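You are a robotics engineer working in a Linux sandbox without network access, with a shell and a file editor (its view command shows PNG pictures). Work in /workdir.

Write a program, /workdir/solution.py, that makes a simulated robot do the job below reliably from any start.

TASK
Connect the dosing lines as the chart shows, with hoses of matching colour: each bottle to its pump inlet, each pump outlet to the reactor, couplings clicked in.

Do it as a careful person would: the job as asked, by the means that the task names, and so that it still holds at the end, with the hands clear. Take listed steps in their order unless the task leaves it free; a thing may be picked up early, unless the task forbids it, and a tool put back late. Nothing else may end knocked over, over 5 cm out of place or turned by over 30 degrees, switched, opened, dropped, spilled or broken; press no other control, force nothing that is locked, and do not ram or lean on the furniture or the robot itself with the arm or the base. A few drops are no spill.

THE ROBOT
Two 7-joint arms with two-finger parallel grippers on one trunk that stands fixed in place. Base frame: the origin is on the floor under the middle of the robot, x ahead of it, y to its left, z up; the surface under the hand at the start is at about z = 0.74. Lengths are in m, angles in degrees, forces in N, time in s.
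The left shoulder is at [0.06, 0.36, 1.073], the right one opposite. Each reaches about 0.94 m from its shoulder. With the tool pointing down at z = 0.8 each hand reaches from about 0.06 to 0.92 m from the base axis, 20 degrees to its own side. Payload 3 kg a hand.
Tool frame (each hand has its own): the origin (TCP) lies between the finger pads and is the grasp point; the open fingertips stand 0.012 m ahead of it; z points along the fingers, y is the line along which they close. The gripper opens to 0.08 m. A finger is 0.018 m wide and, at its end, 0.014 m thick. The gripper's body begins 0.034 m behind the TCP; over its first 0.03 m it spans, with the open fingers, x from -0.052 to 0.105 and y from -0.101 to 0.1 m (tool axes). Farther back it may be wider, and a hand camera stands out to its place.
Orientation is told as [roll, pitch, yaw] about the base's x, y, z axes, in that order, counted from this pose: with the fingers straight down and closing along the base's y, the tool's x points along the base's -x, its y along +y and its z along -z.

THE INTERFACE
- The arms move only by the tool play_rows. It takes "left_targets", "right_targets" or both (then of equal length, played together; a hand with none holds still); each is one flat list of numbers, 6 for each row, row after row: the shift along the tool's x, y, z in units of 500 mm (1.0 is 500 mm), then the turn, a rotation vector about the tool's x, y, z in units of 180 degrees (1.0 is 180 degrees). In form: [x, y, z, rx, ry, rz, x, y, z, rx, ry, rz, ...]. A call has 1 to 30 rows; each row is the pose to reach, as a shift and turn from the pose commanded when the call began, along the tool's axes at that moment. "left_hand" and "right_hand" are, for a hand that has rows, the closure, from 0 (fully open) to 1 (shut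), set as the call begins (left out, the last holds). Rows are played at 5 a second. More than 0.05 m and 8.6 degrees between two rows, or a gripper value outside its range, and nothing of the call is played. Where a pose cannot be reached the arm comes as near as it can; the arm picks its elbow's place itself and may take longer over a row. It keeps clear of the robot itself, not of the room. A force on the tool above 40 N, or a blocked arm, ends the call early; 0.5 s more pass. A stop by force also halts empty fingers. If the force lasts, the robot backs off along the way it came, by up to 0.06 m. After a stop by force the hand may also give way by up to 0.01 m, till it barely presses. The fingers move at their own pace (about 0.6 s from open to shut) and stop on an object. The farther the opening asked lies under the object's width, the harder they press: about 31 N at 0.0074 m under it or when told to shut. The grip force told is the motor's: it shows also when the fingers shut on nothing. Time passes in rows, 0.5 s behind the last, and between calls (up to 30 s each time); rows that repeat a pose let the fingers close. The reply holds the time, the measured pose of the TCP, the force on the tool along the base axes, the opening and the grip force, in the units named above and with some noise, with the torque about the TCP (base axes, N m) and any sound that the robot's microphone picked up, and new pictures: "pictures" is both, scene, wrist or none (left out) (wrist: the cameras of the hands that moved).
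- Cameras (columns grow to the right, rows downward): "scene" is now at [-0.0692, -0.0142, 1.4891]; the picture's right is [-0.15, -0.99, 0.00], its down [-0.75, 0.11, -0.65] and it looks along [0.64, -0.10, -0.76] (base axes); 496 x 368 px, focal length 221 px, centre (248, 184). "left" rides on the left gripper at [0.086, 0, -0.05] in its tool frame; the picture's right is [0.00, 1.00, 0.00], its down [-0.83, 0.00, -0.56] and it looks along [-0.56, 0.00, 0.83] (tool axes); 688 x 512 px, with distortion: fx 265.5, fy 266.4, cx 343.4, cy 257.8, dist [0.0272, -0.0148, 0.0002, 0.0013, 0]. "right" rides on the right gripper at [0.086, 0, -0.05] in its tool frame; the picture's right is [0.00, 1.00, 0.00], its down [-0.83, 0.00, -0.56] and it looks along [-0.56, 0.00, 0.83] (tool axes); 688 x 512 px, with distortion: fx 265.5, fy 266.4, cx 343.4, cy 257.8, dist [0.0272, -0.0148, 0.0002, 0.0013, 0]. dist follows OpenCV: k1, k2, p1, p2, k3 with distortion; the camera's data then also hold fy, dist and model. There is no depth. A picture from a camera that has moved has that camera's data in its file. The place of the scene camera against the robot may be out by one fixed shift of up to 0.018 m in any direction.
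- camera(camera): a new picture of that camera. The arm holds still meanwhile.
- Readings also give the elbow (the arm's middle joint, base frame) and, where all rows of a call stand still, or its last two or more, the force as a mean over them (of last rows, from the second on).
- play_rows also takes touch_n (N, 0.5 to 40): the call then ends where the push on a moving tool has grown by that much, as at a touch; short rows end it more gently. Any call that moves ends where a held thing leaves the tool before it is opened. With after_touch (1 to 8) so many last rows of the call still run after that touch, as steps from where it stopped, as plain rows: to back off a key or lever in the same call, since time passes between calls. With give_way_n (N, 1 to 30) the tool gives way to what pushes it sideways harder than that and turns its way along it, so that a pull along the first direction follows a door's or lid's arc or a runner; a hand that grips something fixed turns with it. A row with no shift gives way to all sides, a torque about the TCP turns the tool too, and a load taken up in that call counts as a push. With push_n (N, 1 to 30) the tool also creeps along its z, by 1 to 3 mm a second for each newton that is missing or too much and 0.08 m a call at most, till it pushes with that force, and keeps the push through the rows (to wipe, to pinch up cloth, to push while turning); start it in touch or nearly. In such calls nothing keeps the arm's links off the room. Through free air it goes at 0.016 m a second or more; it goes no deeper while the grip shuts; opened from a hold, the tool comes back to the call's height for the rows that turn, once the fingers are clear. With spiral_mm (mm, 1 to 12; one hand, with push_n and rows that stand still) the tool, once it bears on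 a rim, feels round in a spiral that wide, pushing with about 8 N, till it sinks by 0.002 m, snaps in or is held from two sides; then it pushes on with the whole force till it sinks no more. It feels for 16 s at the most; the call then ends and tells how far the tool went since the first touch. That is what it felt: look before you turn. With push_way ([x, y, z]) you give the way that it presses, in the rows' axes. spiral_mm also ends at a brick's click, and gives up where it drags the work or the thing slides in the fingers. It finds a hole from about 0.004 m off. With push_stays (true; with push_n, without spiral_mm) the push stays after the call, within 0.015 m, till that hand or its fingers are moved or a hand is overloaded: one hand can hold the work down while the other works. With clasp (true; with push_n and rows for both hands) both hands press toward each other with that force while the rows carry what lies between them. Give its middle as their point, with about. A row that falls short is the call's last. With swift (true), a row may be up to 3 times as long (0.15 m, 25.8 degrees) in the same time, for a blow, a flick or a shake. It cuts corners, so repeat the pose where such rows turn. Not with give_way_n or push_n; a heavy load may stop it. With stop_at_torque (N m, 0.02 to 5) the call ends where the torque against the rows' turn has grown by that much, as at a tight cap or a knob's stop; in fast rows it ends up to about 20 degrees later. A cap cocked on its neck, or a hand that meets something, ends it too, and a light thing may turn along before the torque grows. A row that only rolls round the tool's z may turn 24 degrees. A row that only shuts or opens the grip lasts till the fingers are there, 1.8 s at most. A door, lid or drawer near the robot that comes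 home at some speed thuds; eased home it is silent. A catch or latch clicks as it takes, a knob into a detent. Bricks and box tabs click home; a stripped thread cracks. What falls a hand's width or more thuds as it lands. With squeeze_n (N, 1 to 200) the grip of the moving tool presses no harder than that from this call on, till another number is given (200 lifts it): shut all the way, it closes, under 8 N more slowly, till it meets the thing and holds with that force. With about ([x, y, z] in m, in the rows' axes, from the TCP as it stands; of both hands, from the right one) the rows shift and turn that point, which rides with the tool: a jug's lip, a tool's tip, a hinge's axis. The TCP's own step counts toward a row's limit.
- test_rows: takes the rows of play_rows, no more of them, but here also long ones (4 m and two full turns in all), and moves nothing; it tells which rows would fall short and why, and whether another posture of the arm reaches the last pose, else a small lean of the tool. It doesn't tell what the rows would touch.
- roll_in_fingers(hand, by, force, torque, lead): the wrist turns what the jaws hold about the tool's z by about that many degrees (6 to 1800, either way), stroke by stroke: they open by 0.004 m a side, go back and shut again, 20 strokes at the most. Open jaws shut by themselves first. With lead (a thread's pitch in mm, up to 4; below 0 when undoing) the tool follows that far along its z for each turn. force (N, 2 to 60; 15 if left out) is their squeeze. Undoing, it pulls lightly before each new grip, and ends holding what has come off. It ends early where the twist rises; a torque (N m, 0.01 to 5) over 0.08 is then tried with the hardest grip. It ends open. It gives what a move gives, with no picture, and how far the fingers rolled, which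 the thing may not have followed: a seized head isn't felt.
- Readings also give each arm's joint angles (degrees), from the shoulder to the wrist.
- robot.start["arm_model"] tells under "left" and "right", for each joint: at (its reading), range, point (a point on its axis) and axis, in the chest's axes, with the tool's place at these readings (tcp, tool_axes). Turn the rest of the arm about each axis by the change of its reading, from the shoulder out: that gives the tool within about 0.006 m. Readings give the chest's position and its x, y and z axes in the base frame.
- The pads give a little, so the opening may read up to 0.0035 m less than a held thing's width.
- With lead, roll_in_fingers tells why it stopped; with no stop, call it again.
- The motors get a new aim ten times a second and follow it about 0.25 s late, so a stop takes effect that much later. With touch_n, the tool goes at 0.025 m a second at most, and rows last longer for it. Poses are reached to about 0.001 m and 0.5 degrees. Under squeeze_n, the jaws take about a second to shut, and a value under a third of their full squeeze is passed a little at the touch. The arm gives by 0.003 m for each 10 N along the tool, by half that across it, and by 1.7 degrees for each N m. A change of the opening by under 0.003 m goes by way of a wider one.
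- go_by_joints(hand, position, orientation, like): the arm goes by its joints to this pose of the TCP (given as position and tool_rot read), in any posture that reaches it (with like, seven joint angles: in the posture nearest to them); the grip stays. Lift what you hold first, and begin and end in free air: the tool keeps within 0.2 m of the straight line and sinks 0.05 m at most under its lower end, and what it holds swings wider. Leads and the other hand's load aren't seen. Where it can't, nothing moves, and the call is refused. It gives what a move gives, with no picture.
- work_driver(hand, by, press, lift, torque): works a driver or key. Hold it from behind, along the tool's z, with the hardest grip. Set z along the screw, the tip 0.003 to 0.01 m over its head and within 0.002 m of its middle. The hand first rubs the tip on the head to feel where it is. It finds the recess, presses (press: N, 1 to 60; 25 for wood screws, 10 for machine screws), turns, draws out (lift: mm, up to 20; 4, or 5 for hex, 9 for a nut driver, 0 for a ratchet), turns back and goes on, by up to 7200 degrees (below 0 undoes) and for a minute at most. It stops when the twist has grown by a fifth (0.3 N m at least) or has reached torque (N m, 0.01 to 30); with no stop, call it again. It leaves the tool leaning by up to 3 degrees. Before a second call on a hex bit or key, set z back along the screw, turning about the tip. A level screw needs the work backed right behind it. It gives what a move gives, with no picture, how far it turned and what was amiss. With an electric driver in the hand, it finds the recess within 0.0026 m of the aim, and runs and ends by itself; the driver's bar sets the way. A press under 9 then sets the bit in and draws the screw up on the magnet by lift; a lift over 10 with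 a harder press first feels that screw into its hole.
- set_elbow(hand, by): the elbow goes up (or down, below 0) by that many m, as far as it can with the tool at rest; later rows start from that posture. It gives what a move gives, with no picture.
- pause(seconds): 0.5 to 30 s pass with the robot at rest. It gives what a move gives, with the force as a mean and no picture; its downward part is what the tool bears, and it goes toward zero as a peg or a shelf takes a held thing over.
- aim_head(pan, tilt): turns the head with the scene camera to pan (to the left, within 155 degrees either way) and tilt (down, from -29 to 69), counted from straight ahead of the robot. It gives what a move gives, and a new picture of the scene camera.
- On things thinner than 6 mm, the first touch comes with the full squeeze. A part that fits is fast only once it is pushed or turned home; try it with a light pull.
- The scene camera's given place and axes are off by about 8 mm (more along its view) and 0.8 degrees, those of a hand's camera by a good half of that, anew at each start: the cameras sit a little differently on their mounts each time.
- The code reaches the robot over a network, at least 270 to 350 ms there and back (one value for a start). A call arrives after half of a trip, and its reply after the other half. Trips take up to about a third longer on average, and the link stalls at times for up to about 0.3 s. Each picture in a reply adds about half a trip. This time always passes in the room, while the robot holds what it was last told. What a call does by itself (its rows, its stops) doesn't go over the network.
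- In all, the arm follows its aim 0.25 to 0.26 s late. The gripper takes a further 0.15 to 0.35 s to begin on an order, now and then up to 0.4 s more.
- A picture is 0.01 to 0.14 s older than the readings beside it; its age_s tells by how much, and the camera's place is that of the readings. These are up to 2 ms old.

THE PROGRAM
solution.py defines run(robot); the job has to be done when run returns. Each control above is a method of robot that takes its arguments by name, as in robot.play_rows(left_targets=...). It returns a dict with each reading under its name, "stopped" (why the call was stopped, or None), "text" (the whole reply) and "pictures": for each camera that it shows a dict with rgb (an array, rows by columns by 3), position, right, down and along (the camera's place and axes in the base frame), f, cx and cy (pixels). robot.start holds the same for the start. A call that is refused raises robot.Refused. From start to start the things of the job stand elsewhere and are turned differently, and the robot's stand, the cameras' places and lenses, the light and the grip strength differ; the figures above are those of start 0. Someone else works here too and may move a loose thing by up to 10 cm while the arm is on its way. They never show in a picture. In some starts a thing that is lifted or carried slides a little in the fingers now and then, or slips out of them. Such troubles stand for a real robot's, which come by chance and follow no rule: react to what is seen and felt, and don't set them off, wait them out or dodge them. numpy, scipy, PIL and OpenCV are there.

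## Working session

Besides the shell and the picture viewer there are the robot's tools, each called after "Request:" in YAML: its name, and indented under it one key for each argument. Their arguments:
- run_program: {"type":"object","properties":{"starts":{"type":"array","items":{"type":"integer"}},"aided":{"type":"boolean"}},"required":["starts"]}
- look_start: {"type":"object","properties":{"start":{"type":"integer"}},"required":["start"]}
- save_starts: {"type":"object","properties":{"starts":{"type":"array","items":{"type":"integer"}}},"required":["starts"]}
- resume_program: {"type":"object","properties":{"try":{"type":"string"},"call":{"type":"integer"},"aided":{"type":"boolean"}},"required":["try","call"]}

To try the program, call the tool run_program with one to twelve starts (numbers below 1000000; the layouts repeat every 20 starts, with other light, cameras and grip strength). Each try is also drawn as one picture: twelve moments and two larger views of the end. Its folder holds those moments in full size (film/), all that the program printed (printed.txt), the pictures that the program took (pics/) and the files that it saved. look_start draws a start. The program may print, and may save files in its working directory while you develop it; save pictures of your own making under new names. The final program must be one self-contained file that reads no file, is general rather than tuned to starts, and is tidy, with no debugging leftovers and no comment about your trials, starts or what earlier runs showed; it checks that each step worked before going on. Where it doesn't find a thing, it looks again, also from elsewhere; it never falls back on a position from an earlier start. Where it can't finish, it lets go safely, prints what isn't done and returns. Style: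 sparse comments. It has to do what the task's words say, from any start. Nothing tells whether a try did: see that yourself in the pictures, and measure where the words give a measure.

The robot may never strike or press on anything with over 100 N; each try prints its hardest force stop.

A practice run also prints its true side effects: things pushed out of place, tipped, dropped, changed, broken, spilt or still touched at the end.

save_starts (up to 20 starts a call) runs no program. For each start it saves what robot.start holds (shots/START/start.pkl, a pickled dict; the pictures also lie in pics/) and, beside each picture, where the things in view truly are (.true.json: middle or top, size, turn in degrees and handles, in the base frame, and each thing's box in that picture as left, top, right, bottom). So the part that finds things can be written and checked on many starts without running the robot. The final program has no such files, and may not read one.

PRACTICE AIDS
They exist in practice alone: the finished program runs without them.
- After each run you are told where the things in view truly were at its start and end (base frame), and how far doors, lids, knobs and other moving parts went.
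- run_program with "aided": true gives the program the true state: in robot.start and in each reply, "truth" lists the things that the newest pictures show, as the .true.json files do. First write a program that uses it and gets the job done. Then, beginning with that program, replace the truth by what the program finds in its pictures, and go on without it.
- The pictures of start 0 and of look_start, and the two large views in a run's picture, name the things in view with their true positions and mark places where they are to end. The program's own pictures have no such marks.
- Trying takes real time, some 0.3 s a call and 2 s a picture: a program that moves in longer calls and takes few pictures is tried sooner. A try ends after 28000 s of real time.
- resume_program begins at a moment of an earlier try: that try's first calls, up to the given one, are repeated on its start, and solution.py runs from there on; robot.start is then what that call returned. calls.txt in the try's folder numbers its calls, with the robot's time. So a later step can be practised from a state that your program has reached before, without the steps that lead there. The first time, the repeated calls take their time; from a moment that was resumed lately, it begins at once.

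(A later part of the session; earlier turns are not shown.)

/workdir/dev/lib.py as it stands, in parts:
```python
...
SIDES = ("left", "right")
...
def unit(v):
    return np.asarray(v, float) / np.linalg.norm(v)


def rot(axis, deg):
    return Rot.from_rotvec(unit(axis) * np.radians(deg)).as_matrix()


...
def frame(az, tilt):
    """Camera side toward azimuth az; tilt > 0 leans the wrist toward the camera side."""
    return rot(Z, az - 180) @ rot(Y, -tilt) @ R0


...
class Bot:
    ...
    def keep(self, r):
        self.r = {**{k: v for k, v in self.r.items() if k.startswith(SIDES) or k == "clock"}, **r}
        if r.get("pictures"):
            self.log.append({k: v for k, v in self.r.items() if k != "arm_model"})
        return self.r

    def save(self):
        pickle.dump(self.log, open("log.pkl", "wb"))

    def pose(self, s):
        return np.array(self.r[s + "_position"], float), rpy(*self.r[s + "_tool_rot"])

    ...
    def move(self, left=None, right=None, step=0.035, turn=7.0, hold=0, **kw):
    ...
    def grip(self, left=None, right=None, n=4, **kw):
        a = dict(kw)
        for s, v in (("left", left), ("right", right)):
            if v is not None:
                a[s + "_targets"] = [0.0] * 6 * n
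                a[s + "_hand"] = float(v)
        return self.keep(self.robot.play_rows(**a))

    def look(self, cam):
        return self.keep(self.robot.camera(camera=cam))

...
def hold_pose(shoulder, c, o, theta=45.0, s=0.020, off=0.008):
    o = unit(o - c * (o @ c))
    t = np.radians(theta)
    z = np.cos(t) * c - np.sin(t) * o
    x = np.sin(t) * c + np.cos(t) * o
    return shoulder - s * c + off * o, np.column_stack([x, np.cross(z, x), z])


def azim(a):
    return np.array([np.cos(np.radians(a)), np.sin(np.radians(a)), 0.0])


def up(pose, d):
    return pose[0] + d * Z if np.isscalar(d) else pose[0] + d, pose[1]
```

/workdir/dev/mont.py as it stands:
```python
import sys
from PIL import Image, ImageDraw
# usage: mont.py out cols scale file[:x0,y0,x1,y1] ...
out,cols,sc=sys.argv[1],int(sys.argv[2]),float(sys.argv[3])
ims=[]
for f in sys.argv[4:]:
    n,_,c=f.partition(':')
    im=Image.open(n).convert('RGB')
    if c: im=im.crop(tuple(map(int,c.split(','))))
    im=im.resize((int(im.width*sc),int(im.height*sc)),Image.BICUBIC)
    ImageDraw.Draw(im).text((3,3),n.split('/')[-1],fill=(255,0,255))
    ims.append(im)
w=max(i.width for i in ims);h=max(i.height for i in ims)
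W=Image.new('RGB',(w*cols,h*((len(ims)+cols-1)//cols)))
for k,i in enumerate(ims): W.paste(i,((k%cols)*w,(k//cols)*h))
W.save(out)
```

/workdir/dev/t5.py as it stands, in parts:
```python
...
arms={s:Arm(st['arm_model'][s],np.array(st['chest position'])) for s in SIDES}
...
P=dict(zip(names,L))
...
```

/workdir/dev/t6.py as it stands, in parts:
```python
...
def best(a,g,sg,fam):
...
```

Request:
resume_program:
  try: "runs/009_start0"
  call: 32
  aided: true

```text
start 0: the program ran to its end; ended at 89 s after 15 calls; force stops 0; side effects: dp blue hose0 a is still touched; dp blue hose0 b is still touched; picture: runs/010_start0/film.png
truly, at the start (base frame, m): red hose middle [0.404, 0.118, 0.75]; red coupling middle [0.411, 0.297, 0.754], turned 132.0 degrees; red coupling middle [0.396, -0.062, 0.754], turned 130.0 degrees; yellow hose middle [0.451, 0.116, 0.75]; yellow coupling middle [0.458, 0.295, 0.754], turned 132.0 degrees; yellow coupling middle [0.443, -0.064, 0.754], turned 130.0 degrees; blue hose middle [0.498, 0.114, 0.75]; blue coupling middle [0.505, 0.294, 0.754], turned 132.0 degrees; blue coupling middle [0.49, -0.066, 0.754], turned 130.0 degrees; yellow hose middle [0.402, -0.371, 0.75]; yellow coupling middle [0.407, -0.191, 0.754], turned 133.0 degrees; yellow coupling middle [0.396, -0.551, 0.754], turned 131.0 degrees; blue hose middle [0.449, -0.372, 0.75]; blue coupling middle [0.454, -0.192, 0.754], turned 133.0 degrees; blue coupling middle [0.443, -0.552, 0.754], turned 131.0 degrees; red hose middle [0.496, -0.374, 0.75]
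truly, at the end (base frame, m): red hose middle [0.404, 0.118, 0.75]; red coupling middle [0.411, 0.297, 0.754], turned 132.0 degrees; red coupling middle [0.396, -0.062, 0.754], turned 129.0 degrees; yellow hose middle [0.451, 0.116, 0.75]; yellow coupling middle [0.458, 0.295, 0.754], turned 131.0 degrees; yellow coupling middle [0.443, -0.064, 0.754], turned 131.0 degrees; blue hose middle [0.649, -0.017, 0.981]; blue coupling middle [0.562, 0.058, 0.961], turned -114.0 degrees; blue coupling middle [0.704, -0.091, 0.859], turned -148.0 degrees; yellow hose middle [0.402, -0.371, 0.75]; yellow coupling middle [0.407, -0.191, 0.754], turned 133.0 degrees; yellow coupling middle [0.396, -0.551, 0.754], turned 131.0 degrees; blue hose middle [0.449, -0.372, 0.75]; blue coupling middle [0.454, -0.192, 0.754], turned 133.0 degrees; blue coupling middle [0.443, -0.552, 0.754], turned 131.0 degrees; red hose middle [0.496, -0.374, 0.75]
[([0.485, -0.069, 0.888], 1, -109.0), ([0.461, -0.15, 1.126], 0, -100.0)]
left [ 0.01527643 -0.00062876  0.02627937]
right [0.01318932 0.00021808 0.02398613]
above 64.9 [0.696, -0.0957, 0.9798] [0.1, -44.9, 27.8] F [-0.6, 0.0, -0.5] M [0.0, 0.0, -0.03] 0.015 None [42.0, 23.9, -13.2, 111.6, 87.1, 2.4, -81.9]
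above 64.9 [0.5602, 0.0653, 0.9832] [-0.2, -44.9, -79.6] F [-0.3, 0.3, -0.3] M [0.0, -0.03, 0.02] 0.0149 None [42.1, 7.0, -17.3, 130.0, 73.6, 38.9, -113.1]
near 67.7 [0.6974, -0.0939, 0.9098] [0.1, -44.9, 27.9] F [-0.7, 0.6, -0.1] M [-0.01, 0.02, 0.01] 0.015 None [43.6, 32.9, -16.0, 105.1, 113.6, 5.1, -106.0]
[([0.704, -0.09, 0.891], 0, -147.0), ([0.562, 0.058, 0.961], 1, -113.0)]
nearer 69.9 [0.697, -0.094, 0.8976] [-0.3, -45.3, 28.2] F [-0.4, -0.3, -0.2] M [0.01, 0.01, 0.0] 0.015 None [45.1, 34.6, -18.1, 104.3, 119.2, 6.3, -110.8]
h 0.014 72.9 [0.6966, -0.094, 0.8941] [0.1, -44.9, 27.8] F [-0.4, -0.4, -0.1] M [0.02, -0.01, 0.01] 0.015 None [44.7, 34.8, -17.6, 104.3, 118.3, 6.3, -109.8]
h 0.011 74.8 [0.6968, -0.0938, 0.8899] [0.1, -44.9, 27.9] F [-0.3, -0.6, 0.0] M [-0.03, -0.03, 0.0] 0.015 None [45.0, 35.4, -18.0, 104.1, 119.2, 6.6, -110.5]
h 0.008 76.9 [0.6968, -0.0945, 0.8884] [0.0, -45.0, 28.4] F [0.3, -0.4, 2.4] M [0.01, -0.02, 0.01] 0.015 None [45.0, 35.5, -18.2, 104.2, 119.4, 7.1, -111.1]
h 0.006 78.8 [0.6964, -0.0946, 0.886] [-0.2, -45.0, 28.0] F [0.3, 0.4, 2.3] M [-0.01, -0.05, -0.02] 0.015 None [45.5, 35.9, -18.7, 103.8, 120.8, 7.0, -111.8]
h 0.004 80.6 [0.6965, -0.0946, 0.8845] [-0.3, -45.0, 28.0] F [-0.7, -1.0, 4.1] M [-0.03, 0.0, 0.03] 0.015 None [45.6, 36.2, -18.8, 103.7, 121.2, 7.0, -112.1]
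h 0.002 82.7 [0.6972, -0.0947, 0.8829] [0.2, -45.4, 28.2] F [-2.2, -1.7, 9.4] M [-0.05, -0.01, 0.02] 0.0145 None [45.7, 36.3, -19.3, 103.8, 122.0, 8.0, -113.0]
h 0.000 84.5 [0.6973, -0.0943, 0.8823] [-0.2, -45.1, 27.9] F [-0.3, -1.8, 11.5] M [-0.01, -0.1, 0.06] 0.0145 None [45.8, 36.6, -19.2, 103.4, 122.0, 7.3, -112.6]
h -0.002 86.6 [0.6973, -0.0945, 0.8783] [0.0, -45.2, 28.2] F [-0.3, -2.7, 13.0] M [0.0, -0.12, -0.02] 0.0145 None [45.9, 37.0, -19.5, 103.5, 122.5, 8.1, -113.2]
   >> heard: snap
h -0.004 88.5 [0.6971, -0.0943, 0.8782] [-0.1, -45.1, 28.1] F [0.8, -4.0, 16.2] M [-0.03, -0.17, -0.03] 0.0145 None [45.9, 37.0, -19.4, 103.4, 122.3, 7.8, -112.9]
[([0.704, -0.091, 0.859], 1, -148.0), ([0.562, 0.058, 0.961], 1, -114.0)]
```

```bash
cd /workdir; ls runs/010_start0/pics | grep png | tr '\n' ' '; python3 - <<'EOF'
import pickle
log=pickle.load(open('runs/010_start0/log.pkl','rb'))
print(log[-2].keys()); print(log[-2]['text'])
print(log[-2]['pictures']['right'].keys())
EOF
```

```text
042_left.png 042_scene.png 044_scene.png 045_left.png 045_right.png 045_scene.png 046_right.png 046_scene.png 047_right.png 050_right.png 054_right.png 059_right.png 060_scene.png dict_keys(['clock', 'left_position', 'left_tool_rot', 'left_contact_force', 'left_mean force', 'left_moment', 'left_finger_gap', 'left_grasp_force', 'left_joint angles', 'left_elbow', 'right_position', 'right_tool_rot', 'right_contact_force', 'right_mean force', 'right_moment', 'right_finger_gap', 'right_grasp_force', 'right_joint angles', 'right_elbow', "left joints allow a turn about the tool's z of", "right joints allow a turn about the tool's z of", 'stopped', 'text', 'chest position', 'chest axes', 'head pan, tilt', 'truth', 'pictures'])
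clock: 88.5
left_position: [0.5603, 0.065, 0.9836]
left_tool_rot: [-0.2, -44.8, -79.6]
left_contact_force: [-0.4, -0.5, -1.1]
left_mean force: [0.06, 0.2, 0.18]
left_moment: [0.0, 0.03, -0.03]
left_finger_gap: 0.0148
left_grasp_force: 30.7
left_joint angles: [42.1, 7.0, -17.2, 129.9, 73.6, 38.9, -113.0]
left_elbow: [0.1601, 0.2981, 1.3747]
right_position: [0.6971, -0.0943, 0.8782]
right_tool_rot: [-0.1, -45.1, 28.1]
right_contact_force: [0.8, -4.0, 16.2]
right_mean force: [0.34, -3.69, 16.9]
right_moment: [-0.03, -0.17, -0.03]
right_finger_gap: 0.0145
right_grasp_force: 30.4
right_joint angles: [45.9, 37.0, -19.4, 103.4, 122.3, 7.8, -112.9]
right_elbow: [0.2565, -0.197, 1.2775]
right joints allow a turn about the tool's z of: [290.0, -140.0]
chest position: [-0.0004, -0.0001, 1.0729]
chest axes: [[1.0, 0.0, 0.0004], [0.0, 1.0, 0.0], [-0.0004, 0.0, 1.0]]
head pan, tilt: [-8.5, 49.6]
dict_keys(['position', 'right', 'down', 'along', 'f', 'cx', 'cy', 'fy', 'dist', 'model', 'age_s', 'rgb'])
```

View /workdir/runs/010_start0/film.png

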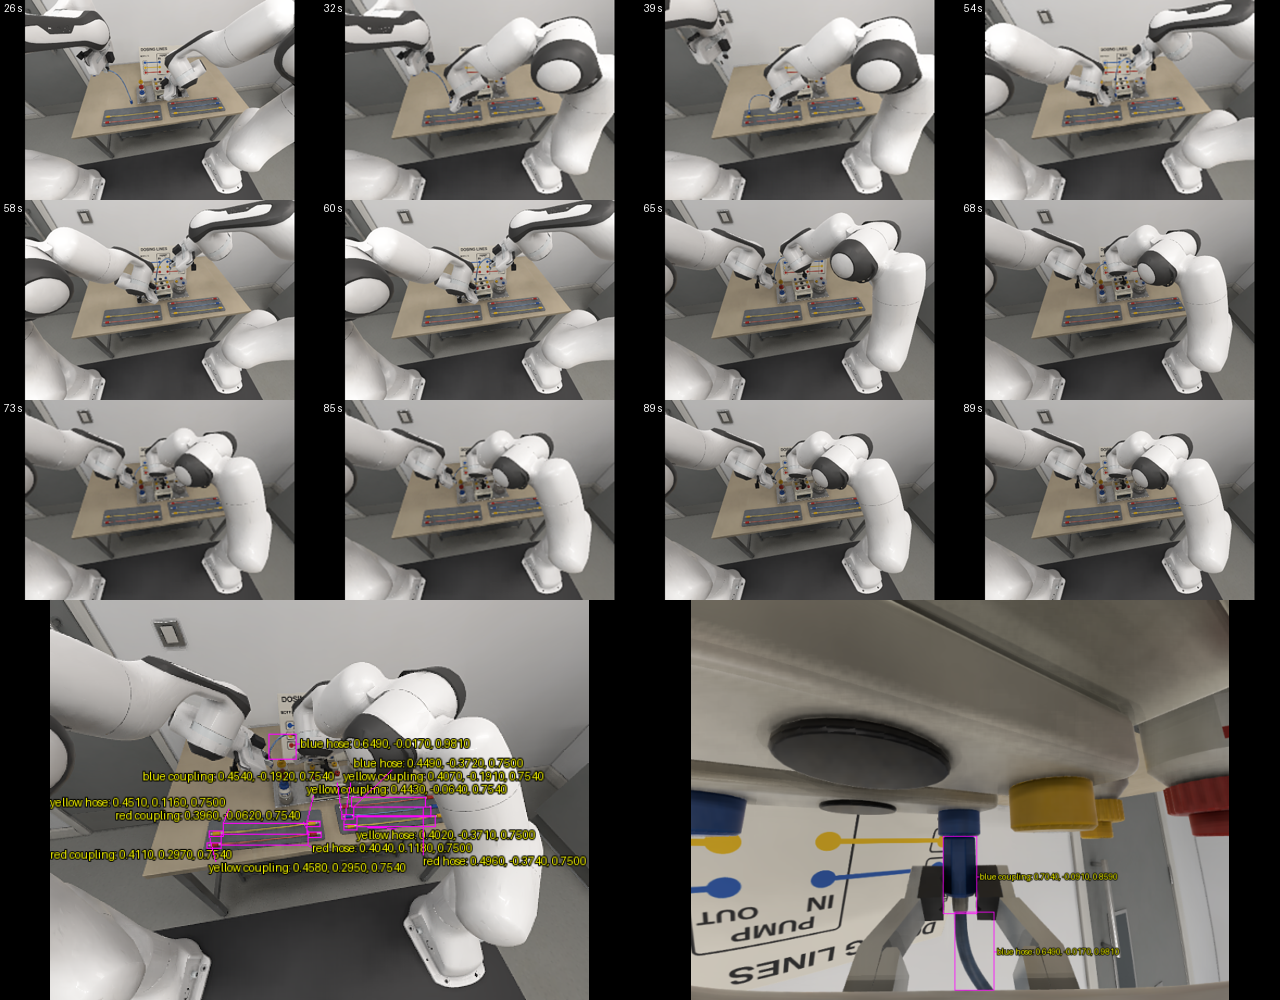

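```bash
cd /workdir
cat runs/010_start0/calls.txt | tail -18; cat > dev/e8.py <<'EOF'


def coup(b, name):
    return sorted([(np.array(t["centre"]).tolist(), t.get("tilt"), t["yaw"]) for t in b.r["truth"] if t["name"] == name + " coupling" and t["centre"][2] > 0.77], key=lambda k: k[0][2])


def brief(b, s, tag):
    print(tag, b.r["clock"], b.r[s + "_position"], b.r[s + "_tool_rot"], "F", b.r[s + "_contact_force"], b.r.get(s + "_mean force"), "M", b.r[s + "_moment"], b.r[s + "_finger_gap"], b.r["stopped"])
    for l in b.r["text"].split("\n"):
        if not l.startswith(("left", "right", "chest", "head", "clock")):
            print("   >>", l)
    print("   keys", [k for k in b.r if not k.startswith(("left", "right", "chest", "head", "clock"))])


def run(robot):
    b = Bot(robot)
    b.keep(robot.pause(seconds=0.5))
    brief(b, "right", "start")
    p = b.pose("right")
    for h in (0.001, 0.002, 0.003, 0.004):
        b.move(right=up(p, h), step=0.002, hold=3)
        brief(b, "right", "pull %.3f" % h)
    b.move(right=up(p, 0.001), step=0.002, hold=3)
    brief(b, "right", "back")
    b.grip(right=0.55, pictures="wrist")
    brief(b, "right", "open")
    b.move(right=[up(p, 0.012 * azim(208) + 0.012 * Z), up(p, 0.05 * azim(208) + 0.05 * Z)], step=0.015, pictures="wrist")
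    b.move(right=up(p, 0.12 * azim(230) + 0.12 * Z), pictures="both")
    k = coup(b, "blue")
    print(k)
    pl, A = b.pose("left")
    inh = A.T @ (np.array(k[1][0]) - 0.007 * Z - pl)
    print(inh)

    def at(pt, az):
        A = hold_pose(np.zeros(3), -Z, azim(az))[1]
        return np.array(pt) - A @ inh, A

    bot = np.array([0.5813, 0.0271, 0.8544]) + [0.003, 0, 0]
    b.move(left=[at(bot + [0, 0, 0.05], 100), at(bot + [0, 0, 0.018], 100)], step=0.015, hold=2, pictures="wrist")
    brief(b, "left", "above")
    A = b.pose("left")[1]
    b.keep(robot.play_rows(left_targets=[0.0] * 6 * 5, push_n=18, push_way=list(A.T @ -Z), spiral_mm=5, pictures="both"))
    brief(b, "left", "spiral")
    print(coup(b, "blue"))
    b.save()
EOF
cat dev/lib.py dev/e8.py > solution.py
```

```text
30 53.8 s play_rows
31 55.5 s play_rows
32 58.0 s play_rows
33 59.7 s pause
34 60.1 s camera
35 64.9 s play_rows
36 67.7 s play_rows
37 69.9 s play_rows
38 72.9 s play_rows
39 74.8 s play_rows
40 76.9 s play_rows
41 78.8 s play_rows
42 80.6 s play_rows
43 82.7 s play_rows
44 84.5 s play_rows
45 86.6 s play_rows
46 88.5 s play_rows
47 89.0 s camera
```

Request:
resume_program:
  try: "runs/010_start0"
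  call: 47
  aided: true

```text
start 0: the program ran to its end; ended at 120 s after 11 calls; force stops 0; side effects: dp blue hose0 a is still touched; picture: runs/011_start0/film.png
truly, at the start (base frame, m): red hose middle [0.404, 0.118, 0.75]; red coupling middle [0.411, 0.297, 0.754], turned 132.0 degrees; red coupling middle [0.396, -0.062, 0.754], turned 130.0 degrees; yellow hose middle [0.451, 0.116, 0.75]; yellow coupling middle [0.458, 0.295, 0.754], turned 132.0 degrees; yellow coupling middle [0.443, -0.064, 0.754], turned 130.0 degrees; blue hose middle [0.498, 0.114, 0.75]; blue coupling middle [0.505, 0.294, 0.754], turned 132.0 degrees; blue coupling middle [0.49, -0.066, 0.754], turned 130.0 degrees; yellow hose middle [0.402, -0.371, 0.75]; yellow coupling middle [0.407, -0.191, 0.754], turned 133.0 degrees; yellow coupling middle [0.396, -0.551, 0.754], turned 131.0 degrees; blue hose middle [0.449, -0.372, 0.75]; blue coupling middle [0.454, -0.192, 0.754], turned 133.0 degrees; blue coupling middle [0.443, -0.552, 0.754], turned 131.0 degrees; red hose middle [0.496, -0.374, 0.75]
truly, at the end (base frame, m): red hose middle [0.404, 0.118, 0.75]; red coupling middle [0.411, 0.297, 0.754], turned 132.0 degrees; red coupling middle [0.396, -0.062, 0.754], turned 129.0 degrees; yellow hose middle [0.451, 0.116, 0.75]; yellow coupling middle [0.458, 0.295, 0.754], turned 131.0 degrees; yellow coupling middle [0.443, -0.064, 0.754], turned 131.0 degrees; blue hose middle [0.66, -0.017, 0.944]; blue coupling middle [0.581, 0.027, 0.86], turned -120.0 degrees; blue coupling middle [0.703, -0.091, 0.859], turned -149.0 degrees; yellow hose middle [0.402, -0.371, 0.75]; yellow coupling middle [0.407, -0.191, 0.754], turned 133.0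 degrees; yellow coupling middle [0.396, -0.551, 0.754], turned 131.0 degrees; blue hose middle [0.449, -0.372, 0.75]; blue coupling middle [0.454, -0.192, 0.754], turned 133.0 degrees; blue coupling middle [0.443, -0.552, 0.754], turned 131.0 degrees; red hose middle [0.496, -0.374, 0.75]
start 90.0 [0.6967, -0.0944, 0.8783] [-0.1, -45.2, 28.0] F [0.4, -4.4, 17.0] [-0.02, -4.63, 16.62] M [-0.01, -0.16, -0.04] 0.0146 None
   keys ['stopped', 'text', 'truth', 'pictures']
pull 0.001 91.7 [0.6967, -0.0944, 0.8783] [-0.1, -45.1, 27.9] F [-1.5, -4.5, 15.3] [-0.09, -4.52, 16.61] M [-0.04, -0.14, -0.04] 0.0146 None
   keys ['stopped', 'text', 'truth', 'pictures']
pull 0.002 93.5 [0.6968, -0.0944, 0.8783] [-0.1, -45.0, 27.9] F [-1.2, -3.9, 10.2] [-1.37, -3.89, 11.51] M [0.0, -0.1, -0.01] 0.0146 None
   keys ['stopped', 'text', 'truth', 'pictures']
  short right [0.003 0.2  ]
pull 0.003 95.4 [0.6966, -0.0944, 0.8783] [-0.1, -45.0, 28.0] F [2.6, -1.3, 4.4] [2.91, -2.32, 5.27] M [-0.01, -0.15, -0.03] 0.0146 None
   keys ['stopped', 'text', 'truth', 'pictures']
  short right [0.004  0.3464]
pull 0.004 97.5 [0.6965, -0.0946, 0.8783] [0.3, -45.0, 27.7] F [2.0, -1.5, -2.3] [1.76, -2.19, -1.95] M [-0.07, -0.04, -0.04] 0.0146 None
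   keys ['stopped', 'text', 'truth', 'pictures']
back 99.2 [0.6963, -0.0942, 0.8784] [-0.6, -45.0, 28.3] F [2.4, -3.1, -3.6] [1.88, -3.09, -3.77] M [-0.13, -0.05, 0.01] 0.0146 None
   keys ['stopped', 'text', 'truth', 'pictures']
open 101.7 [0.6963, -0.0943, 0.8784] [-0.6, -45.0, 28.3] F [-0.2, -0.7, 0.1] [0.14, -0.14, -0.11] M [-0.01, -0.02, -0.01] 0.0357 None
   keys ['stopped', 'text', 'truth', 'pictures']
[([0.703, -0.091, 0.859], 1, -149.0), ([0.562, 0.058, 0.961], 1, -114.0)]
[ 1.52687920e-02 -9.59101826e-05  2.57080686e-02]
above 108.8 [0.5829, 0.0337, 0.9013] [0.0, -45.3, -80.0] F [-0.3, 1.0, 0.3] [0.13, 0.34, -0.01] M [-0.01, -0.04, -0.02] 0.0146 None
   keys ['stopped', 'text', 'truth', 'pictures']
spiral 119.6 [0.5789, 0.0348, 0.882] [0.5, -46.1, -80.0] F [-0.1, 0.6, 1.4] [-0.2, 0.53, 7.39] M [0.02, 0.06, 0.02] 0.0148 stopped in row 5 (left hand): it sank and bears again, or is held from two sides; the commanded pose is now the measured one
   >> the left tool went since the first touch: [-0.0041, 0.0017, -0.0132]
   >> heard: snap
   >> stopped in row 5 (left hand): it sank and bears again, or is held from two sides; the commanded pose is now the measured one
   keys ['stopped', 'text', 'the left tool went since the first touch', 'heard', 'stopped in row 5 (left hand)', 'truth', 'pictures']
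[([0.703, -0.091, 0.859], 1, -149.0), ([0.581, 0.027, 0.86], 2, -120.0)]
```

```bash
cd /workdir; ls runs/011_start0/pics | grep png | tr '\n' ' '; cd runs/011_start0/pics; f=($(ls *.png)); cd /workdir; python3 dev/mont.py dev/a.png 3 0.75 $(ls runs/011_start0/pics/*.png); cat runs/011_start0/calls.txt | tail -12
```

```text
064_scene.png 073_right.png 074_right.png 075_right.png 075_scene.png 076_left.png 077_left.png 077_scene.png 47 88.5 s camera
48 90.0 s pause
49 91.7 s play_rows
50 93.5 s play_rows
51 95.4 s play_rows
52 97.5 s play_rows
53 99.2 s play_rows
54 101.7 s play_rows
55 103.9 s play_rows
56 105.5 s play_rows
57 108.8 s play_rows
58 119.6 s play_rows
```

View /workdir/dev/a.png

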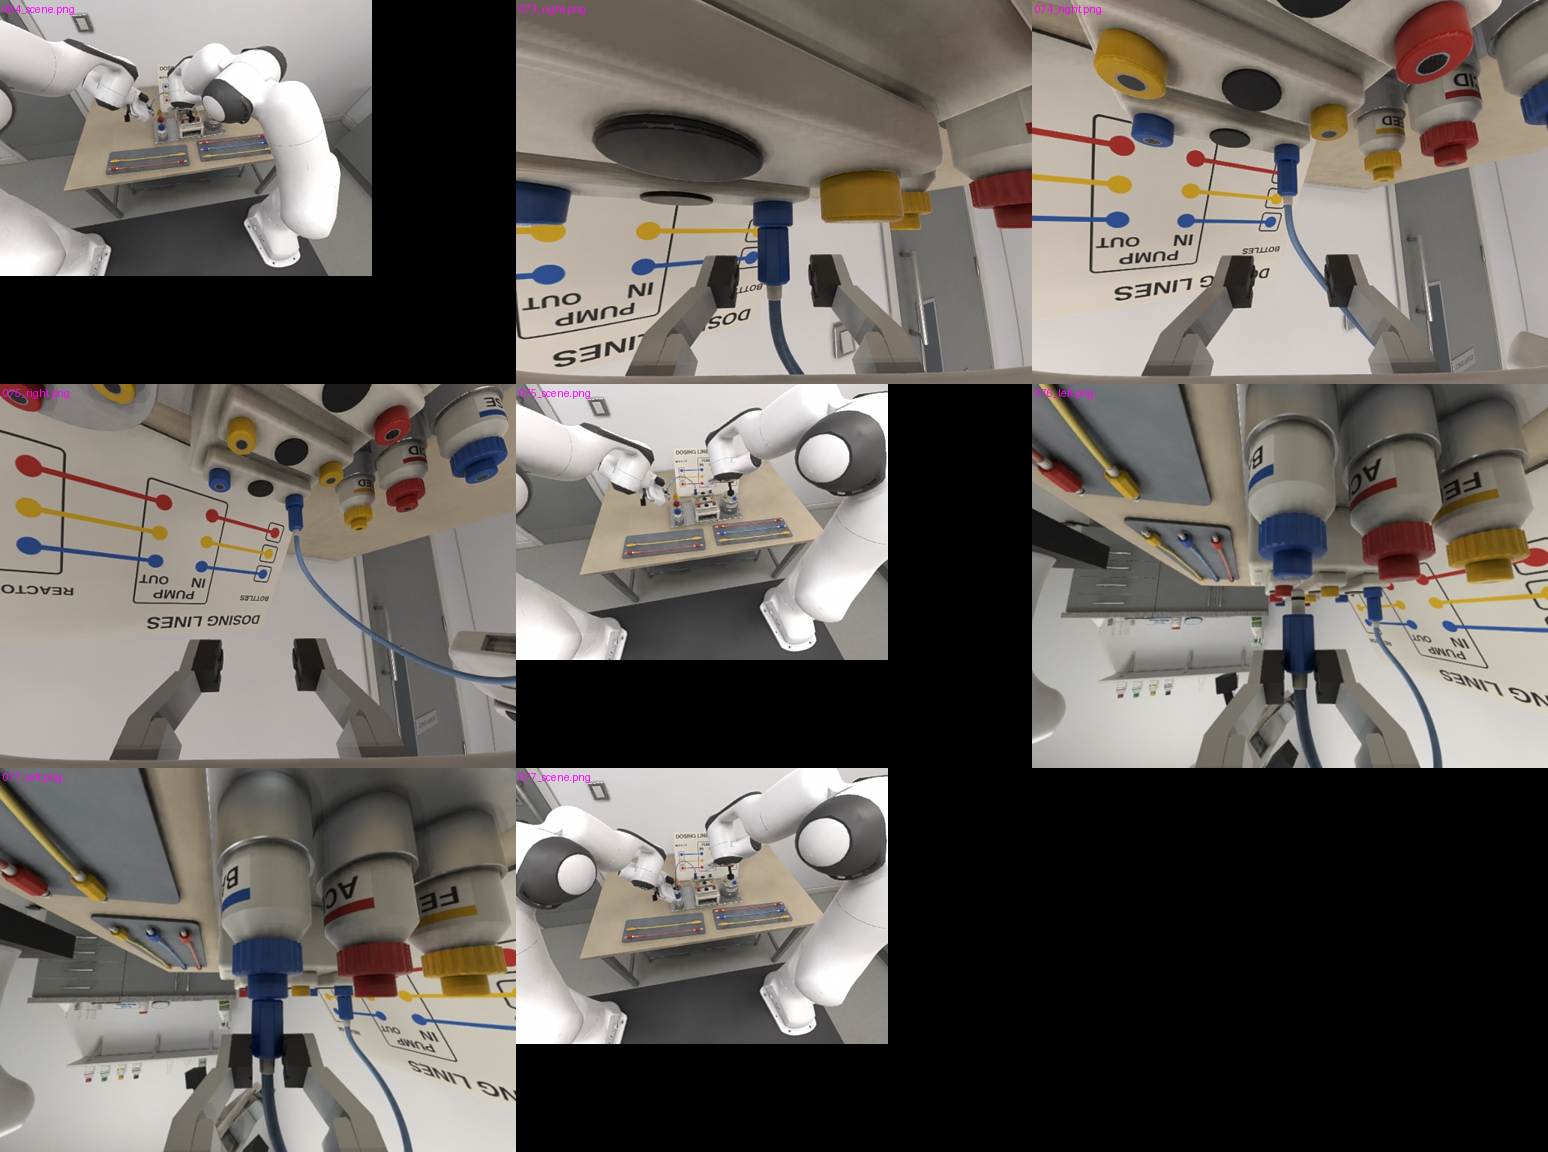

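```bash
cd /workdir
cat dev/t5.py; cat dev/t6.py; python3 - <<'EOF'
import pickle,numpy as np
d=pickle.load(open('dev/layouts.pkl','rb'))
print(type(d), len(d))
for x in d:
    print(type(x)); print(str(x)[:900])
s=pickle.load(open('shots/0/start.pkl','rb'))
for k,v in s['arm_model']['left'].items(): print(k,np.round(v,4).tolist() if not isinstance(v,str) else v)
EOF
```

```text
exec(open('dev/lib.py').read()); exec(open('dev/kin.py').read())
np.set_printoptions(linewidth=200,suppress=True)
st=pickle.load(open('shots/0/start.pkl','rb'))
arms={s:Arm(st['arm_model'][s],np.array(st['chest position'])) for s in SIDES}
L,C,lay=pickle.load(open('dev/layouts.pkl','rb'))
names=['in_r','out_r','b_r','re_r','re_y','in_y','b_b','re_b','out_y','b_y','out_b','in_b']
P=dict(zip(names,L))
def follow(a,poses,q,pull):
    last=a.forward(q)[:2]; worst=0;m=99
    for g in poses:
        n=int(max(np.linalg.norm(g[0]-last[0])/0.04,angle(g[1],last[1])/8))+1
        for k in range(n):
            q,e=a.solve(between(last,g,(k+1)/n),q,pull,5); worst=max(worst,e); m=min(m,a.margin(q))
        last=g
    return q,worst,m
if __name__=='__main__':
  for li in (0,7,12):
    x=lay[li][0]; o=np.array([x[0],x[1],0.8533]); print('layout',li,o)
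    for n,s,az in [('out_b','left',160),('out_b','left',104),('out_y','left',160),('out_r','left',160),('out_r','left',130),('in_b','right',197),('in_y','right',200),('in_r','right',200),('in_r','right',230),('b_b','left',100),('b_y','left',100),('re_b','right',260),('re_y','right',305),('re_r','right',270)]:
        a=arms[s]; sg=1 if s=='left' else -1
        for pull in (0,0.5):
            q,e=a.solve((np.array([0.5,0.2*sg,1.1]),R0),a.q0,0.5)
            t=hold_pose(np.array([o[0]-0.18,o[1]+0.05*sg,0.95]),-Z,azim(180-60*sg),s=0.025)
            g=hold_pose(o+P[n],-Z,azim(az),s=0.025)
            q,e0,m0=follow(a,[t],q,0.5); qt=q
            q,e,m=follow(a,[up(t,0.12),up(g,0.2),g],q,pull)
            print(' %-6s %-5s %3d'%(n,s,az) if not pull else '',np.degrees(q).round().astype(int),'e %.3f m %2.0f'%(e,m),end='\n' if pull else ' |')
    print('  transfer',np.degrees(qt).round(),e0,m0)
exec(open('dev/t5.py').read().split("if __name__")[0])
def swivel(a,q,sg):
    p,A,pts,ax=a.forward(q); S,E,W=pts[1],pts[3],pts[4]
    d=unit(W-S); upv=unit(Z-d*d[2]); side=np.cross(upv,d)*sg
    return np.degrees(np.arctan2((E-S)@side,(E-S)@upv))
def best(a,g,sg,fam):
    seeds={'A':[20,20,10,125,120,25,-140],'0':[35,30,10,120,0,-10,0],'B':[30,35,20,115,-100,20,105]}
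    out=(-9,0,None)
    for q3 in (-70,-45,-20,5,30,55,80):
        q=np.radians(seeds[fam]).copy(); q[2]=np.radians(q3); q[0]-=0.8*q[2]
        q,e=a.solve(g,q,0,25)
        if e>1e-3: continue
        d=np.degrees(q); f='A' if d[6]<-80 else 'B' if d[6]>75 else '0'
        sw=swivel(a,q,sg)
        if f==fam and -45<sw<75 and a.margin(q)>out[0]: out=(a.margin(q),sw,d)
    return out
for li in (0,7,12):
    x=lay[li][0]; o=np.array([x[0],x[1],0.8533]); print('layout',li,o)
    for n,s in [('out_b','left'),('out_r','left'),('in_b','right'),('in_r','right')]:
        sg=1 if s=='left' else -1; row=''
        for phi in (0,15,25,35,45,60,76):
            g=hold_pose(o+P[n],-Z,azim(180-sg*phi),s=0.025)
            r={f:best(arms[s],g,sg,f) for f in 'A0B'}
            row+=' |%d: '%phi+' '.join('%s%d@%d'%(f,v[0],v[1]) for f,v in r.items() if v[0]>0)
        print(n,row,flush=True)
<class 'tuple'> 3
<class 'numpy.ndarray'>
[[-5.39998141e-02  4.49898309e-02  1.83354299e-05]
 [-5.40100462e-02 -4.49539485e-02 -7.14615107e-05]
 [-3.93735077e-03  1.64903993e-01  9.83401339e-04]
 [ 2.42710265e-02 -1.71392648e-01  2.69759540e-04]
 [-4.11592814e-03 -1.22051199e-01  2.79567055e-06]
 [ 7.35873461e-06  4.49688346e-02 -1.95512806e-05]
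 [-6.59684004e-02  1.64881122e-01  1.13419951e-03]
 [-3.27474847e-02 -1.71463933e-01  6.80765855e-05]
 [-1.96418770e-06 -4.50405994e-02 -2.19121045e-05]
 [ 5.80196282e-02  1.64888701e-01  1.10493758e-03]
 [ 5.39704492e-02 -4.49997019e-02  2.89535036e-04]
 [ 5.40340166e-02  4.50355843e-02 -1.94945570e-04]]
<class 'list'>
['red', 'red', 'red', 'red', 'yellow', 'yellow', 'blue', 'blue', 'yellow', 'yellow', 'blue', 'blue']
<class 'list'>
[(array([ 0.64861511, -0.13910979,  1.40665321]), [{'name': 'red hose', 'centre': [0.404, 0.118, 0.75], 'corners': [[0.397, -0.037, 0.754], [0.397, -0.037, 0.754], [0.41, 0.272, 0.754], [0.41, 0.272, 0.754]], 'top_z': 0.754, 'box': [517, 26, 705, 51]}, {'name': 'yellow hose', 'centre': [0.451, 0.116, 0.75], 'corners': [[0.444, -0.039, 0.754], [0.444, -0.039, 0.754], [0.457, 0.27, 0.754], [0.457, 0.27, 0.754]], 'top_z': 0.754, 'box': [503, 74, 709, 94]}, {'name': 'blue hose', 'centre': [0.498, 0.114, 0.75], 'corners': [[0.491, -0.041, 0.754], [0.491, -0.041, 0.754], [0.504, 0.269, 0.754], [0.504, 0.269, 0.754]], 'top_z': 0.754, 'box': [491, 115, 701, 131]}, {'name': 'yellow hose', 'centre': [0.402, -0.371, 0.75], 'corners': [[0.397, -0.526, 0.754], [0.397, -0.526, 0.754], [0.406, -0.216, 0.754], [0.406, -0.216, 0.754]], 'top_z': 0.754, 'box': [104, 28, 364, 45]}, {'name': 'blue hose', 'ce
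at [20.53, -3.7, 5.21, 129.03, 0.41, 54.66, 25.5]
range [[-164.0, 164.0], [-99.0, 99.0], [-164.0, 164.0], [6.0, 174.0], [-164.0, 164.0], [-33.0, 179.0], [-209.0, 119.0]]
point [[0.06, 0.36, 0.0], [0.06, 0.36, 0.0], [0.0409, 0.3672, 0.3153], [0.115, 0.3314, 0.3206], [0.4406, 0.1755, 0.1658], [0.4406, 0.1755, 0.1658], [0.52, 0.1376, 0.0588]]
axis [[0.0, 0.0, -1.0], [0.3508, 0.9365, 0.0], [0.0605, -0.0227, -0.9979], [0.4342, 0.9008, 0.0059], [-0.7363, 0.3511, 0.5785], [0.4305, 0.9026, 0.0], [0.0001, -0.0001, 1.0]]Traceback (most recent call last):
  File "<stdin>", line 7, in <module>
    return _wrapfunc(a, 'round', decimals=decimals, out=out)
    return _wrapit(obj, method, *args, **kwds)
    result = getattr(arr, method)(*args, **kwds)
numpy._core._exceptions._UFuncOutputCastingError: Cannot cast ufunc 'multiply' output from dtype('float64') to dtype('bool') with casting rule 'same_kind'
```

```bash
cd /workdir; cat > dev/t7.py <<'EOF'
exec(open('dev/t6.py').read().split("for li in (0,7,12)")[0])
print([(i,l[0].round(2)[:2].tolist()) for i,l in enumerate(lay)])
for o in ([0.65,-0.14],[0.535,-0.21],[0.535,-0.09],[0.535,0.025],[0.65,0.025]):
    o=np.array(o+[0.8533]); print('pump',o)
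    for n,s in [('out_b','left'),('out_r','left'),('in_b','right'),('in_r','right')]:
        sg=1 if s=='left' else -1; row=''
        for phi in (-25,-10,0,10,20,35):
            g=hold_pose(o+P[n],-Z,azim(180-sg*phi),s=0.025)
            r={f:best(arms[s],g,sg,f) for f in 'A0B'}
            row+=' |%d: '%phi+' '.join('%s%d@%d'%(f,v[0],v[1]) for f,v in r.items() if v[0]>0)
        print(n,row,flush=True)
EOF
time python3 dev/t7.py
```

```text
[(0, [0.65, -0.14]), (1, [0.55, 0.01]), (2, [0.55, -0.03]), (3, [0.54, 0.01]), (4, [0.54, -0.01]), (5, [0.54, -0.03]), (6, [0.54, -0.03]), (7, [0.54, -0.21]), (8, [0.53, -0.17]), (9, [0.54, 0.02]), (10, [0.54, -0.13]), (11, [0.54, 0.01]), (12, [0.54, 0.02]), (13, [0.53, -0.03]), (14, [0.54, -0.16]), (15, [0.6, -0.03]), (16, [0.59, -0.1]), (17, [0.63, -0.08]), (18, [0.6, 0.02]), (19, [0.53, 0.02])]
pump [ 0.65   -0.14    0.8533]
out_b  |-25: B28@-26 |-10: B35@-22 |0: B40@-19 |10: 032@-40 B41@-11 |20: 038@-27 B40@11 |35: 031@-8
out_r  |-25: B18@-26 |-10: B23@-24 |0: B25@-23 |10: 038@-42 B28@-22 |20: A3@-17 037@-41 B30@-21 |35: A14@2 021@-9 B34@42
in_b  |-25: B16@-25 |-10: A9@-23 036@-43 B13@-26 |0: A19@-19 020@-17 B14@35 |10: A30@-20 014@-16 B21@36 |20: A41@-25 011@-3 B29@38 |35: A48@-18 014@16 B35@27
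in_r  |-25: B1@-25 |-10: 027@-38 |0: 013@-27 B0@30 |10: A6@-27 06@-20 B5@31 |20: A17@-25 01@-8 B12@34 |35: A31@-23 02@13 B26@39
pump [ 0.535  -0.21    0.8533]
out_b  |-25: B22@-27 |-10: B27@-24 |0: B31@-22 |10: B35@-20 |20: 037@-37 B40@-18 |35: 031@-20 B39@0
out_r  |-25: B13@-27 |-10: B18@-24 |0: B20@-23 |10: B22@-23 |20: 038@-43 B25@-23 |35: A11@-12 031@-29 B24@-23
in_b  |-25: 032@-44 |-10: 013@-30 |0: 05@-23 |10: A8@-26 B4@30 |20: A18@-23 B11@34 |35: A33@-22 01@21 B22@39
in_r  |-25:  |-10: 011@-32 |0: 00@-26 |10:  |20:  |35: A15@-10 B9@37
pump [ 0.535  -0.09    0.8533]
out_b  |-25: B15@-25 |-10: B18@-24 |0: B20@-24 |10: A4@-24 035@-41 B20@-24 |20: A13@-16 030@-31 B18@38 |35: A29@-13 015@-11 B29@39
out_r  |-25: B6@-24 |-10: B8@-24 |0: B7@-24 |10: 033@-43 B4@-26 |20: 021@-27 B6@35 |35: A11@-23 010@-18 B14@36
in_b  |-25: B4@-24 |-10: 033@-44 |0: 019@-31 B1@32 |10: A4@-28 010@-23 B5@32 |20: A15@-25 05@-16 B11@34 |35: A29@-22 03@6 B23@38
in_r  |-25:  |-10: 05@-18 |0: 018@-34 |10: 07@-26 |20:  |35: A8@-19 B7@34
pump [0.535  0.025  0.8533]
out_b  |-25: B9@-24 |-10: B8@-25 |0: 032@-41 B3@34 |10: A4@-28 018@-27 B7@33 |20: A15@-24 011@-19 B13@35 |35: A30@-22 06@0 B24@37
out_r  |-25:  |-10:  |0: 029@-42 |10: 016@-31 |20: 07@-23 B0@30 |35: A8@-22 B8@34
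in_b  |-25: B12@-25 |-10: B13@-24 |0: 036@-44 B12@-26 |10: A4@-27 029@-34 B9@35 |20: A17@-21 016@-21 B15@36 |35: A34@-21 010@-6 B26@38
in_r  |-25: B2@-23 |-10: B1@-23 |0:  |10: 029@-39 |20: 013@-26 B2@32 |35: A8@-23 03@-16 B10@35
pump [0.65   0.025  0.8533]
out_b  |-25: B21@-24 |-10: B24@-23 |0: A1@-20 036@-41 B26@-23 |10: A11@-10 027@-24 B24@-22 |20: A18@-3 019@-13 B30@38 |35: A48@-26 017@5 B33@16
out_r  |-25: B9@-24 |-10: B8@-25 |0: 032@-41 B4@-28 |10: A6@-27 018@-27 B8@34 |20: A17@-23 011@-18 B14@35 |35: A31@-22 07@0 B25@38
in_b  |-25: B23@-25 |-10: B28@-22 |0: 038@-41 B31@-21 |10: A1@-17 034@-34 B33@-19 |20: A10@-2 024@-15 B32@40 |35: A35@-11 020@0 B28@3
in_r  |-25: B12@-25 |-10: B14@-24 |0: 036@-44 B13@-25 |10: A6@-26 028@-33 B10@35 |20: A19@-21 016@-21 B15@36 |35: A35@-20 010@-4 B27@38
real	0m9.694s
user	0m9.587s
sys	0m0.104s
```

```bash
cd /workdir; cat > dev/e9.py <<'EOF'

PUMP = np.array([0.6502, -0.1366, 0.8533])
YAW = 1.1
LOCAL = {("red", "in"): (-0.054, 0.045), ("yellow", "in"): (0, 0.045), ("blue", "in"): (0.054, 0.045),
         ("red", "out"): (-0.054, -0.045), ("yellow", "out"): (0, -0.045), ("blue", "out"): (0.054, -0.045),
         ("blue", "bottle"): (-0.066, 0.165), ("red", "bottle"): (-0.004, 0.165), ("yellow", "bottle"): (0.058, 0.165),
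         ("yellow", "reactor"): (-0.004, -0.122), ("blue", "reactor"): (-0.033, -0.1715), ("red", "reactor"): (0.024, -0.1714)}
OTHER = {"left": "right", "right": "left"}
SG = {"left": 1, "right": -1}


def port(c, k):
    return PUMP + rot(Z, YAW) @ np.array([*LOCAL[c, k], 0.001 * (k == "bottle")])


def coup(b, name, near):
    k = [t for t in b.r["truth"] if t["name"] == name + " coupling"]
    t = min(k, key=lambda t: np.linalg.norm(np.array(t["centre"]) - near))
    print("   coupling", t["centre"], t.get("tilt"), "expected", np.round(near, 3))
    return np.array(t["centre"])


def brief(b, s, tag):
    print(tag, b.r["clock"], s, b.r[s + "_position"], "F", b.r[s + "_contact_force"], b.r[s + "_finger_gap"], b.r["stopped"], np.round(b.r[s + "_joint angles"]), b.r.get("heard"), b.r.get("the %s tool went since the first touch" % s))


def az_of(s, a):
    return a if s == "left" else 360 - a


def take(b, s, colour, near):
    az = az_of(s, 105)
    b.look(s)
    g = hold_pose(coup(b, colour, near) - 0.007 * Z, -Z, azim(az), s=0.025)
    b.move(**{s: up(g, 0.04 * azim(az)), s + "_hand": 0.4}, pictures="wrist")
    g = hold_pose(coup(b, colour, near) - 0.007 * Z, -Z, azim(az), s=0.025)
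    b.move(**{s: g}, step=0.012, pictures="wrist")
    b.grip(**{s: 1.0}, squeeze_n=200, pictures="wrist")
    p, A = b.pose(s)
    b.inhand[s] = A.T @ (coup(b, colour, near) - 0.007 * Z - p)
    brief(b, s, "taken")


def at(b, s, pt, az):
    A = hold_pose(np.zeros(3), -Z, azim(az))[1]
    return np.array(pt) - A @ b.inhand[s], A


def fetch(b, colour, h):
    t, sg = OTHER[h], SG[h]
    xt, zt = np.clip(PUMP[0] - 0.19, 0.40, 0.48), 1.05
    b.look("scene")
    hose = [k for k in b.r["truth"] if k["name"] == colour + " hose" and sg * (k["centre"][1] - PUMP[1]) > 0 and k["centre"][2] < 0.77][0]
    ends = sorted((np.array(hose["corners"][i]) for i in (0, 2)), key=lambda p: -sg * p[1])
    d = unit(ends[0] - ends[1])
    gp = ends[0] - 0.06 * d
    g = (np.array([gp[0], gp[1], 0.759]), frame(np.degrees(np.arctan2(d[1], d[0])), 0))
    t1 = np.array([xt, 0.05 * sg, zt])
    w = hold_pose(t1 + 0.1 * azim(az_of(t, 105)), -Z, azim(az_of(t, 105)), s=0.025)
    b.move(**{h: [(np.array([gp[0], gp[1], 1.1]), g[1]), up(g, 0.15)], t: up(w, 0.05), h + "_hand": 0.65})
    b.move(**{h: up(g, 0.04), t: w}, pictures="wrist")
    b.move(**{h: g}, step=0.015)
    b.grip(**{h: 1.0}, squeeze_n=15)
    brief(b, h, "tube")
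    b.move(**{h: [up(g, 0.1), (np.array([xt, gp[1], 1.15]), g[1]), (t1 + [0, sg * 0.075, 0.25], frame(az_of(h, 85), 0))]}, step=0.03, hold=10, pictures="scene")
    brief(b, h, "shown")
    take(b, t, colour, t1)
    b.grip(**{h: 0.4})
    b.move(**{h: up(b.pose(h), np.array([0, sg * 0.1, 0.05]))})
    t2 = np.array([xt, -0.05 * sg, zt])
    w = hold_pose(t2 + 0.1 * azim(az_of(h, 105)), -Z, azim(az_of(h, 105)), s=0.025)
    b.move(**{t: at(b, t, t2 + [0, -sg * 0.08, 0.235], az_of(t, 100)), h: up(w, np.array([0, sg * 0.1, 0.1]))}, step=0.025, pictures="scene")
    b.move(**{h: w}, hold=10, pictures="scene")
    brief(b, t, "shown")
    take(b, h, colour, t2)


def plug(b, s, P, az):
    o = azim(az)
    b.move(**{s: at(b, s, P + 0.02 * Z, az)}, step=0.012, hold=2, pictures="both")
    brief(b, s, "over")
    A = b.pose(s)[1]
    b.keep(b.robot.play_rows(**{s + "_targets": [0.0] * 6 * 5}, push_n=18, push_way=list(A.T @ -Z), spiral_mm=5, pictures="both"))
    brief(b, s, "pushed")
    p = b.pose(s)
    b.grip(**{s: 0.6})
    b.move(**{s: [up(p, 0.02 * Z + 0.015 * o), up(p, 0.05 * Z + 0.05 * o)]}, step=0.02, pictures="wrist")
    brief(b, s, "off")


def line(b, colour, h, azp, azo):
    fetch(b, colour, h)
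    t = OTHER[h]
    P, Q = (port(colour, "in"), port(colour, "bottle")) if h == "left" else (port(colour, "out"), port(colour, "reactor"))
    azp, azo = az_of(t, azp), az_of(h, azo)
    xt = b.pose(h)[0][0]
    mid = (P + Q) / 2
    sg = SG[h]
    b.move(**{t: [at(b, t, [xt + 0.02, mid[1] - sg * 0.09, 1.1], az_of(t, 120)), at(b, t, P + 0.2 * Z + 0.02 * azim(azp), azp), at(b, t, P + 0.06 * Z + 0.03 * azim(azp), azp)],
              h: [at(b, h, [xt + 0.02, mid[1] + sg * 0.09, 1.1], az_of(h, 100)), at(b, h, Q + 0.2 * Z + 0.04 * azim(azo), azo), at(b, h, Q + 0.1 * Z + 0.05 * azim(azo), azo)]}, step=0.025, pictures="both")
    brief(b, t, "carried")
    brief(b, h, "carried")
    plug(b, t, P, azp)
    p = b.pose(t)
    b.move(**{t: up(p, 0.08 * Z + 0.05 * azim(azp))})
    b.move(**{h: at(b, h, Q + 0.05 * Z + 0.02 * azim(azo), azo)}, step=0.02)
    plug(b, h, Q, azo)
    home(b)


def home(b):
    w = {s: hold_pose(np.array([0.45, SG[s] * 0.2, 1.15]), -Z, azim(az_of(s, 110))) for s in SIDES}
    b.move(**{s: [(np.array([*b.pose(s)[0][:2], 1.1]) - 0.03 * b.pose(s)[1][:, 2] * [1, 1, 0], b.pose(s)[1]), w[s]] for s in SIDES}, pictures="both")


def run(robot):
    b = Bot(robot)
    b.inhand = {}
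    b.keep(robot.pause(seconds=0.5))
    p = b.pose("left")
    b.grip(left=0.6)
    b.move(left=[up(p, 0.02 * Z + 0.015 * azim(100)), up(p, 0.05 * Z + 0.05 * azim(100))], step=0.02)
    home(b)
    try:
        line(b, "blue", "right", 160, 95)
        line(b, "yellow", "right", 150, 55)
        line(b, "yellow", "left", 155, 95)
    finally:
        b.save()
EOF
cat dev/lib.py dev/e9.py > solution.py
```

```text
(no output)
```

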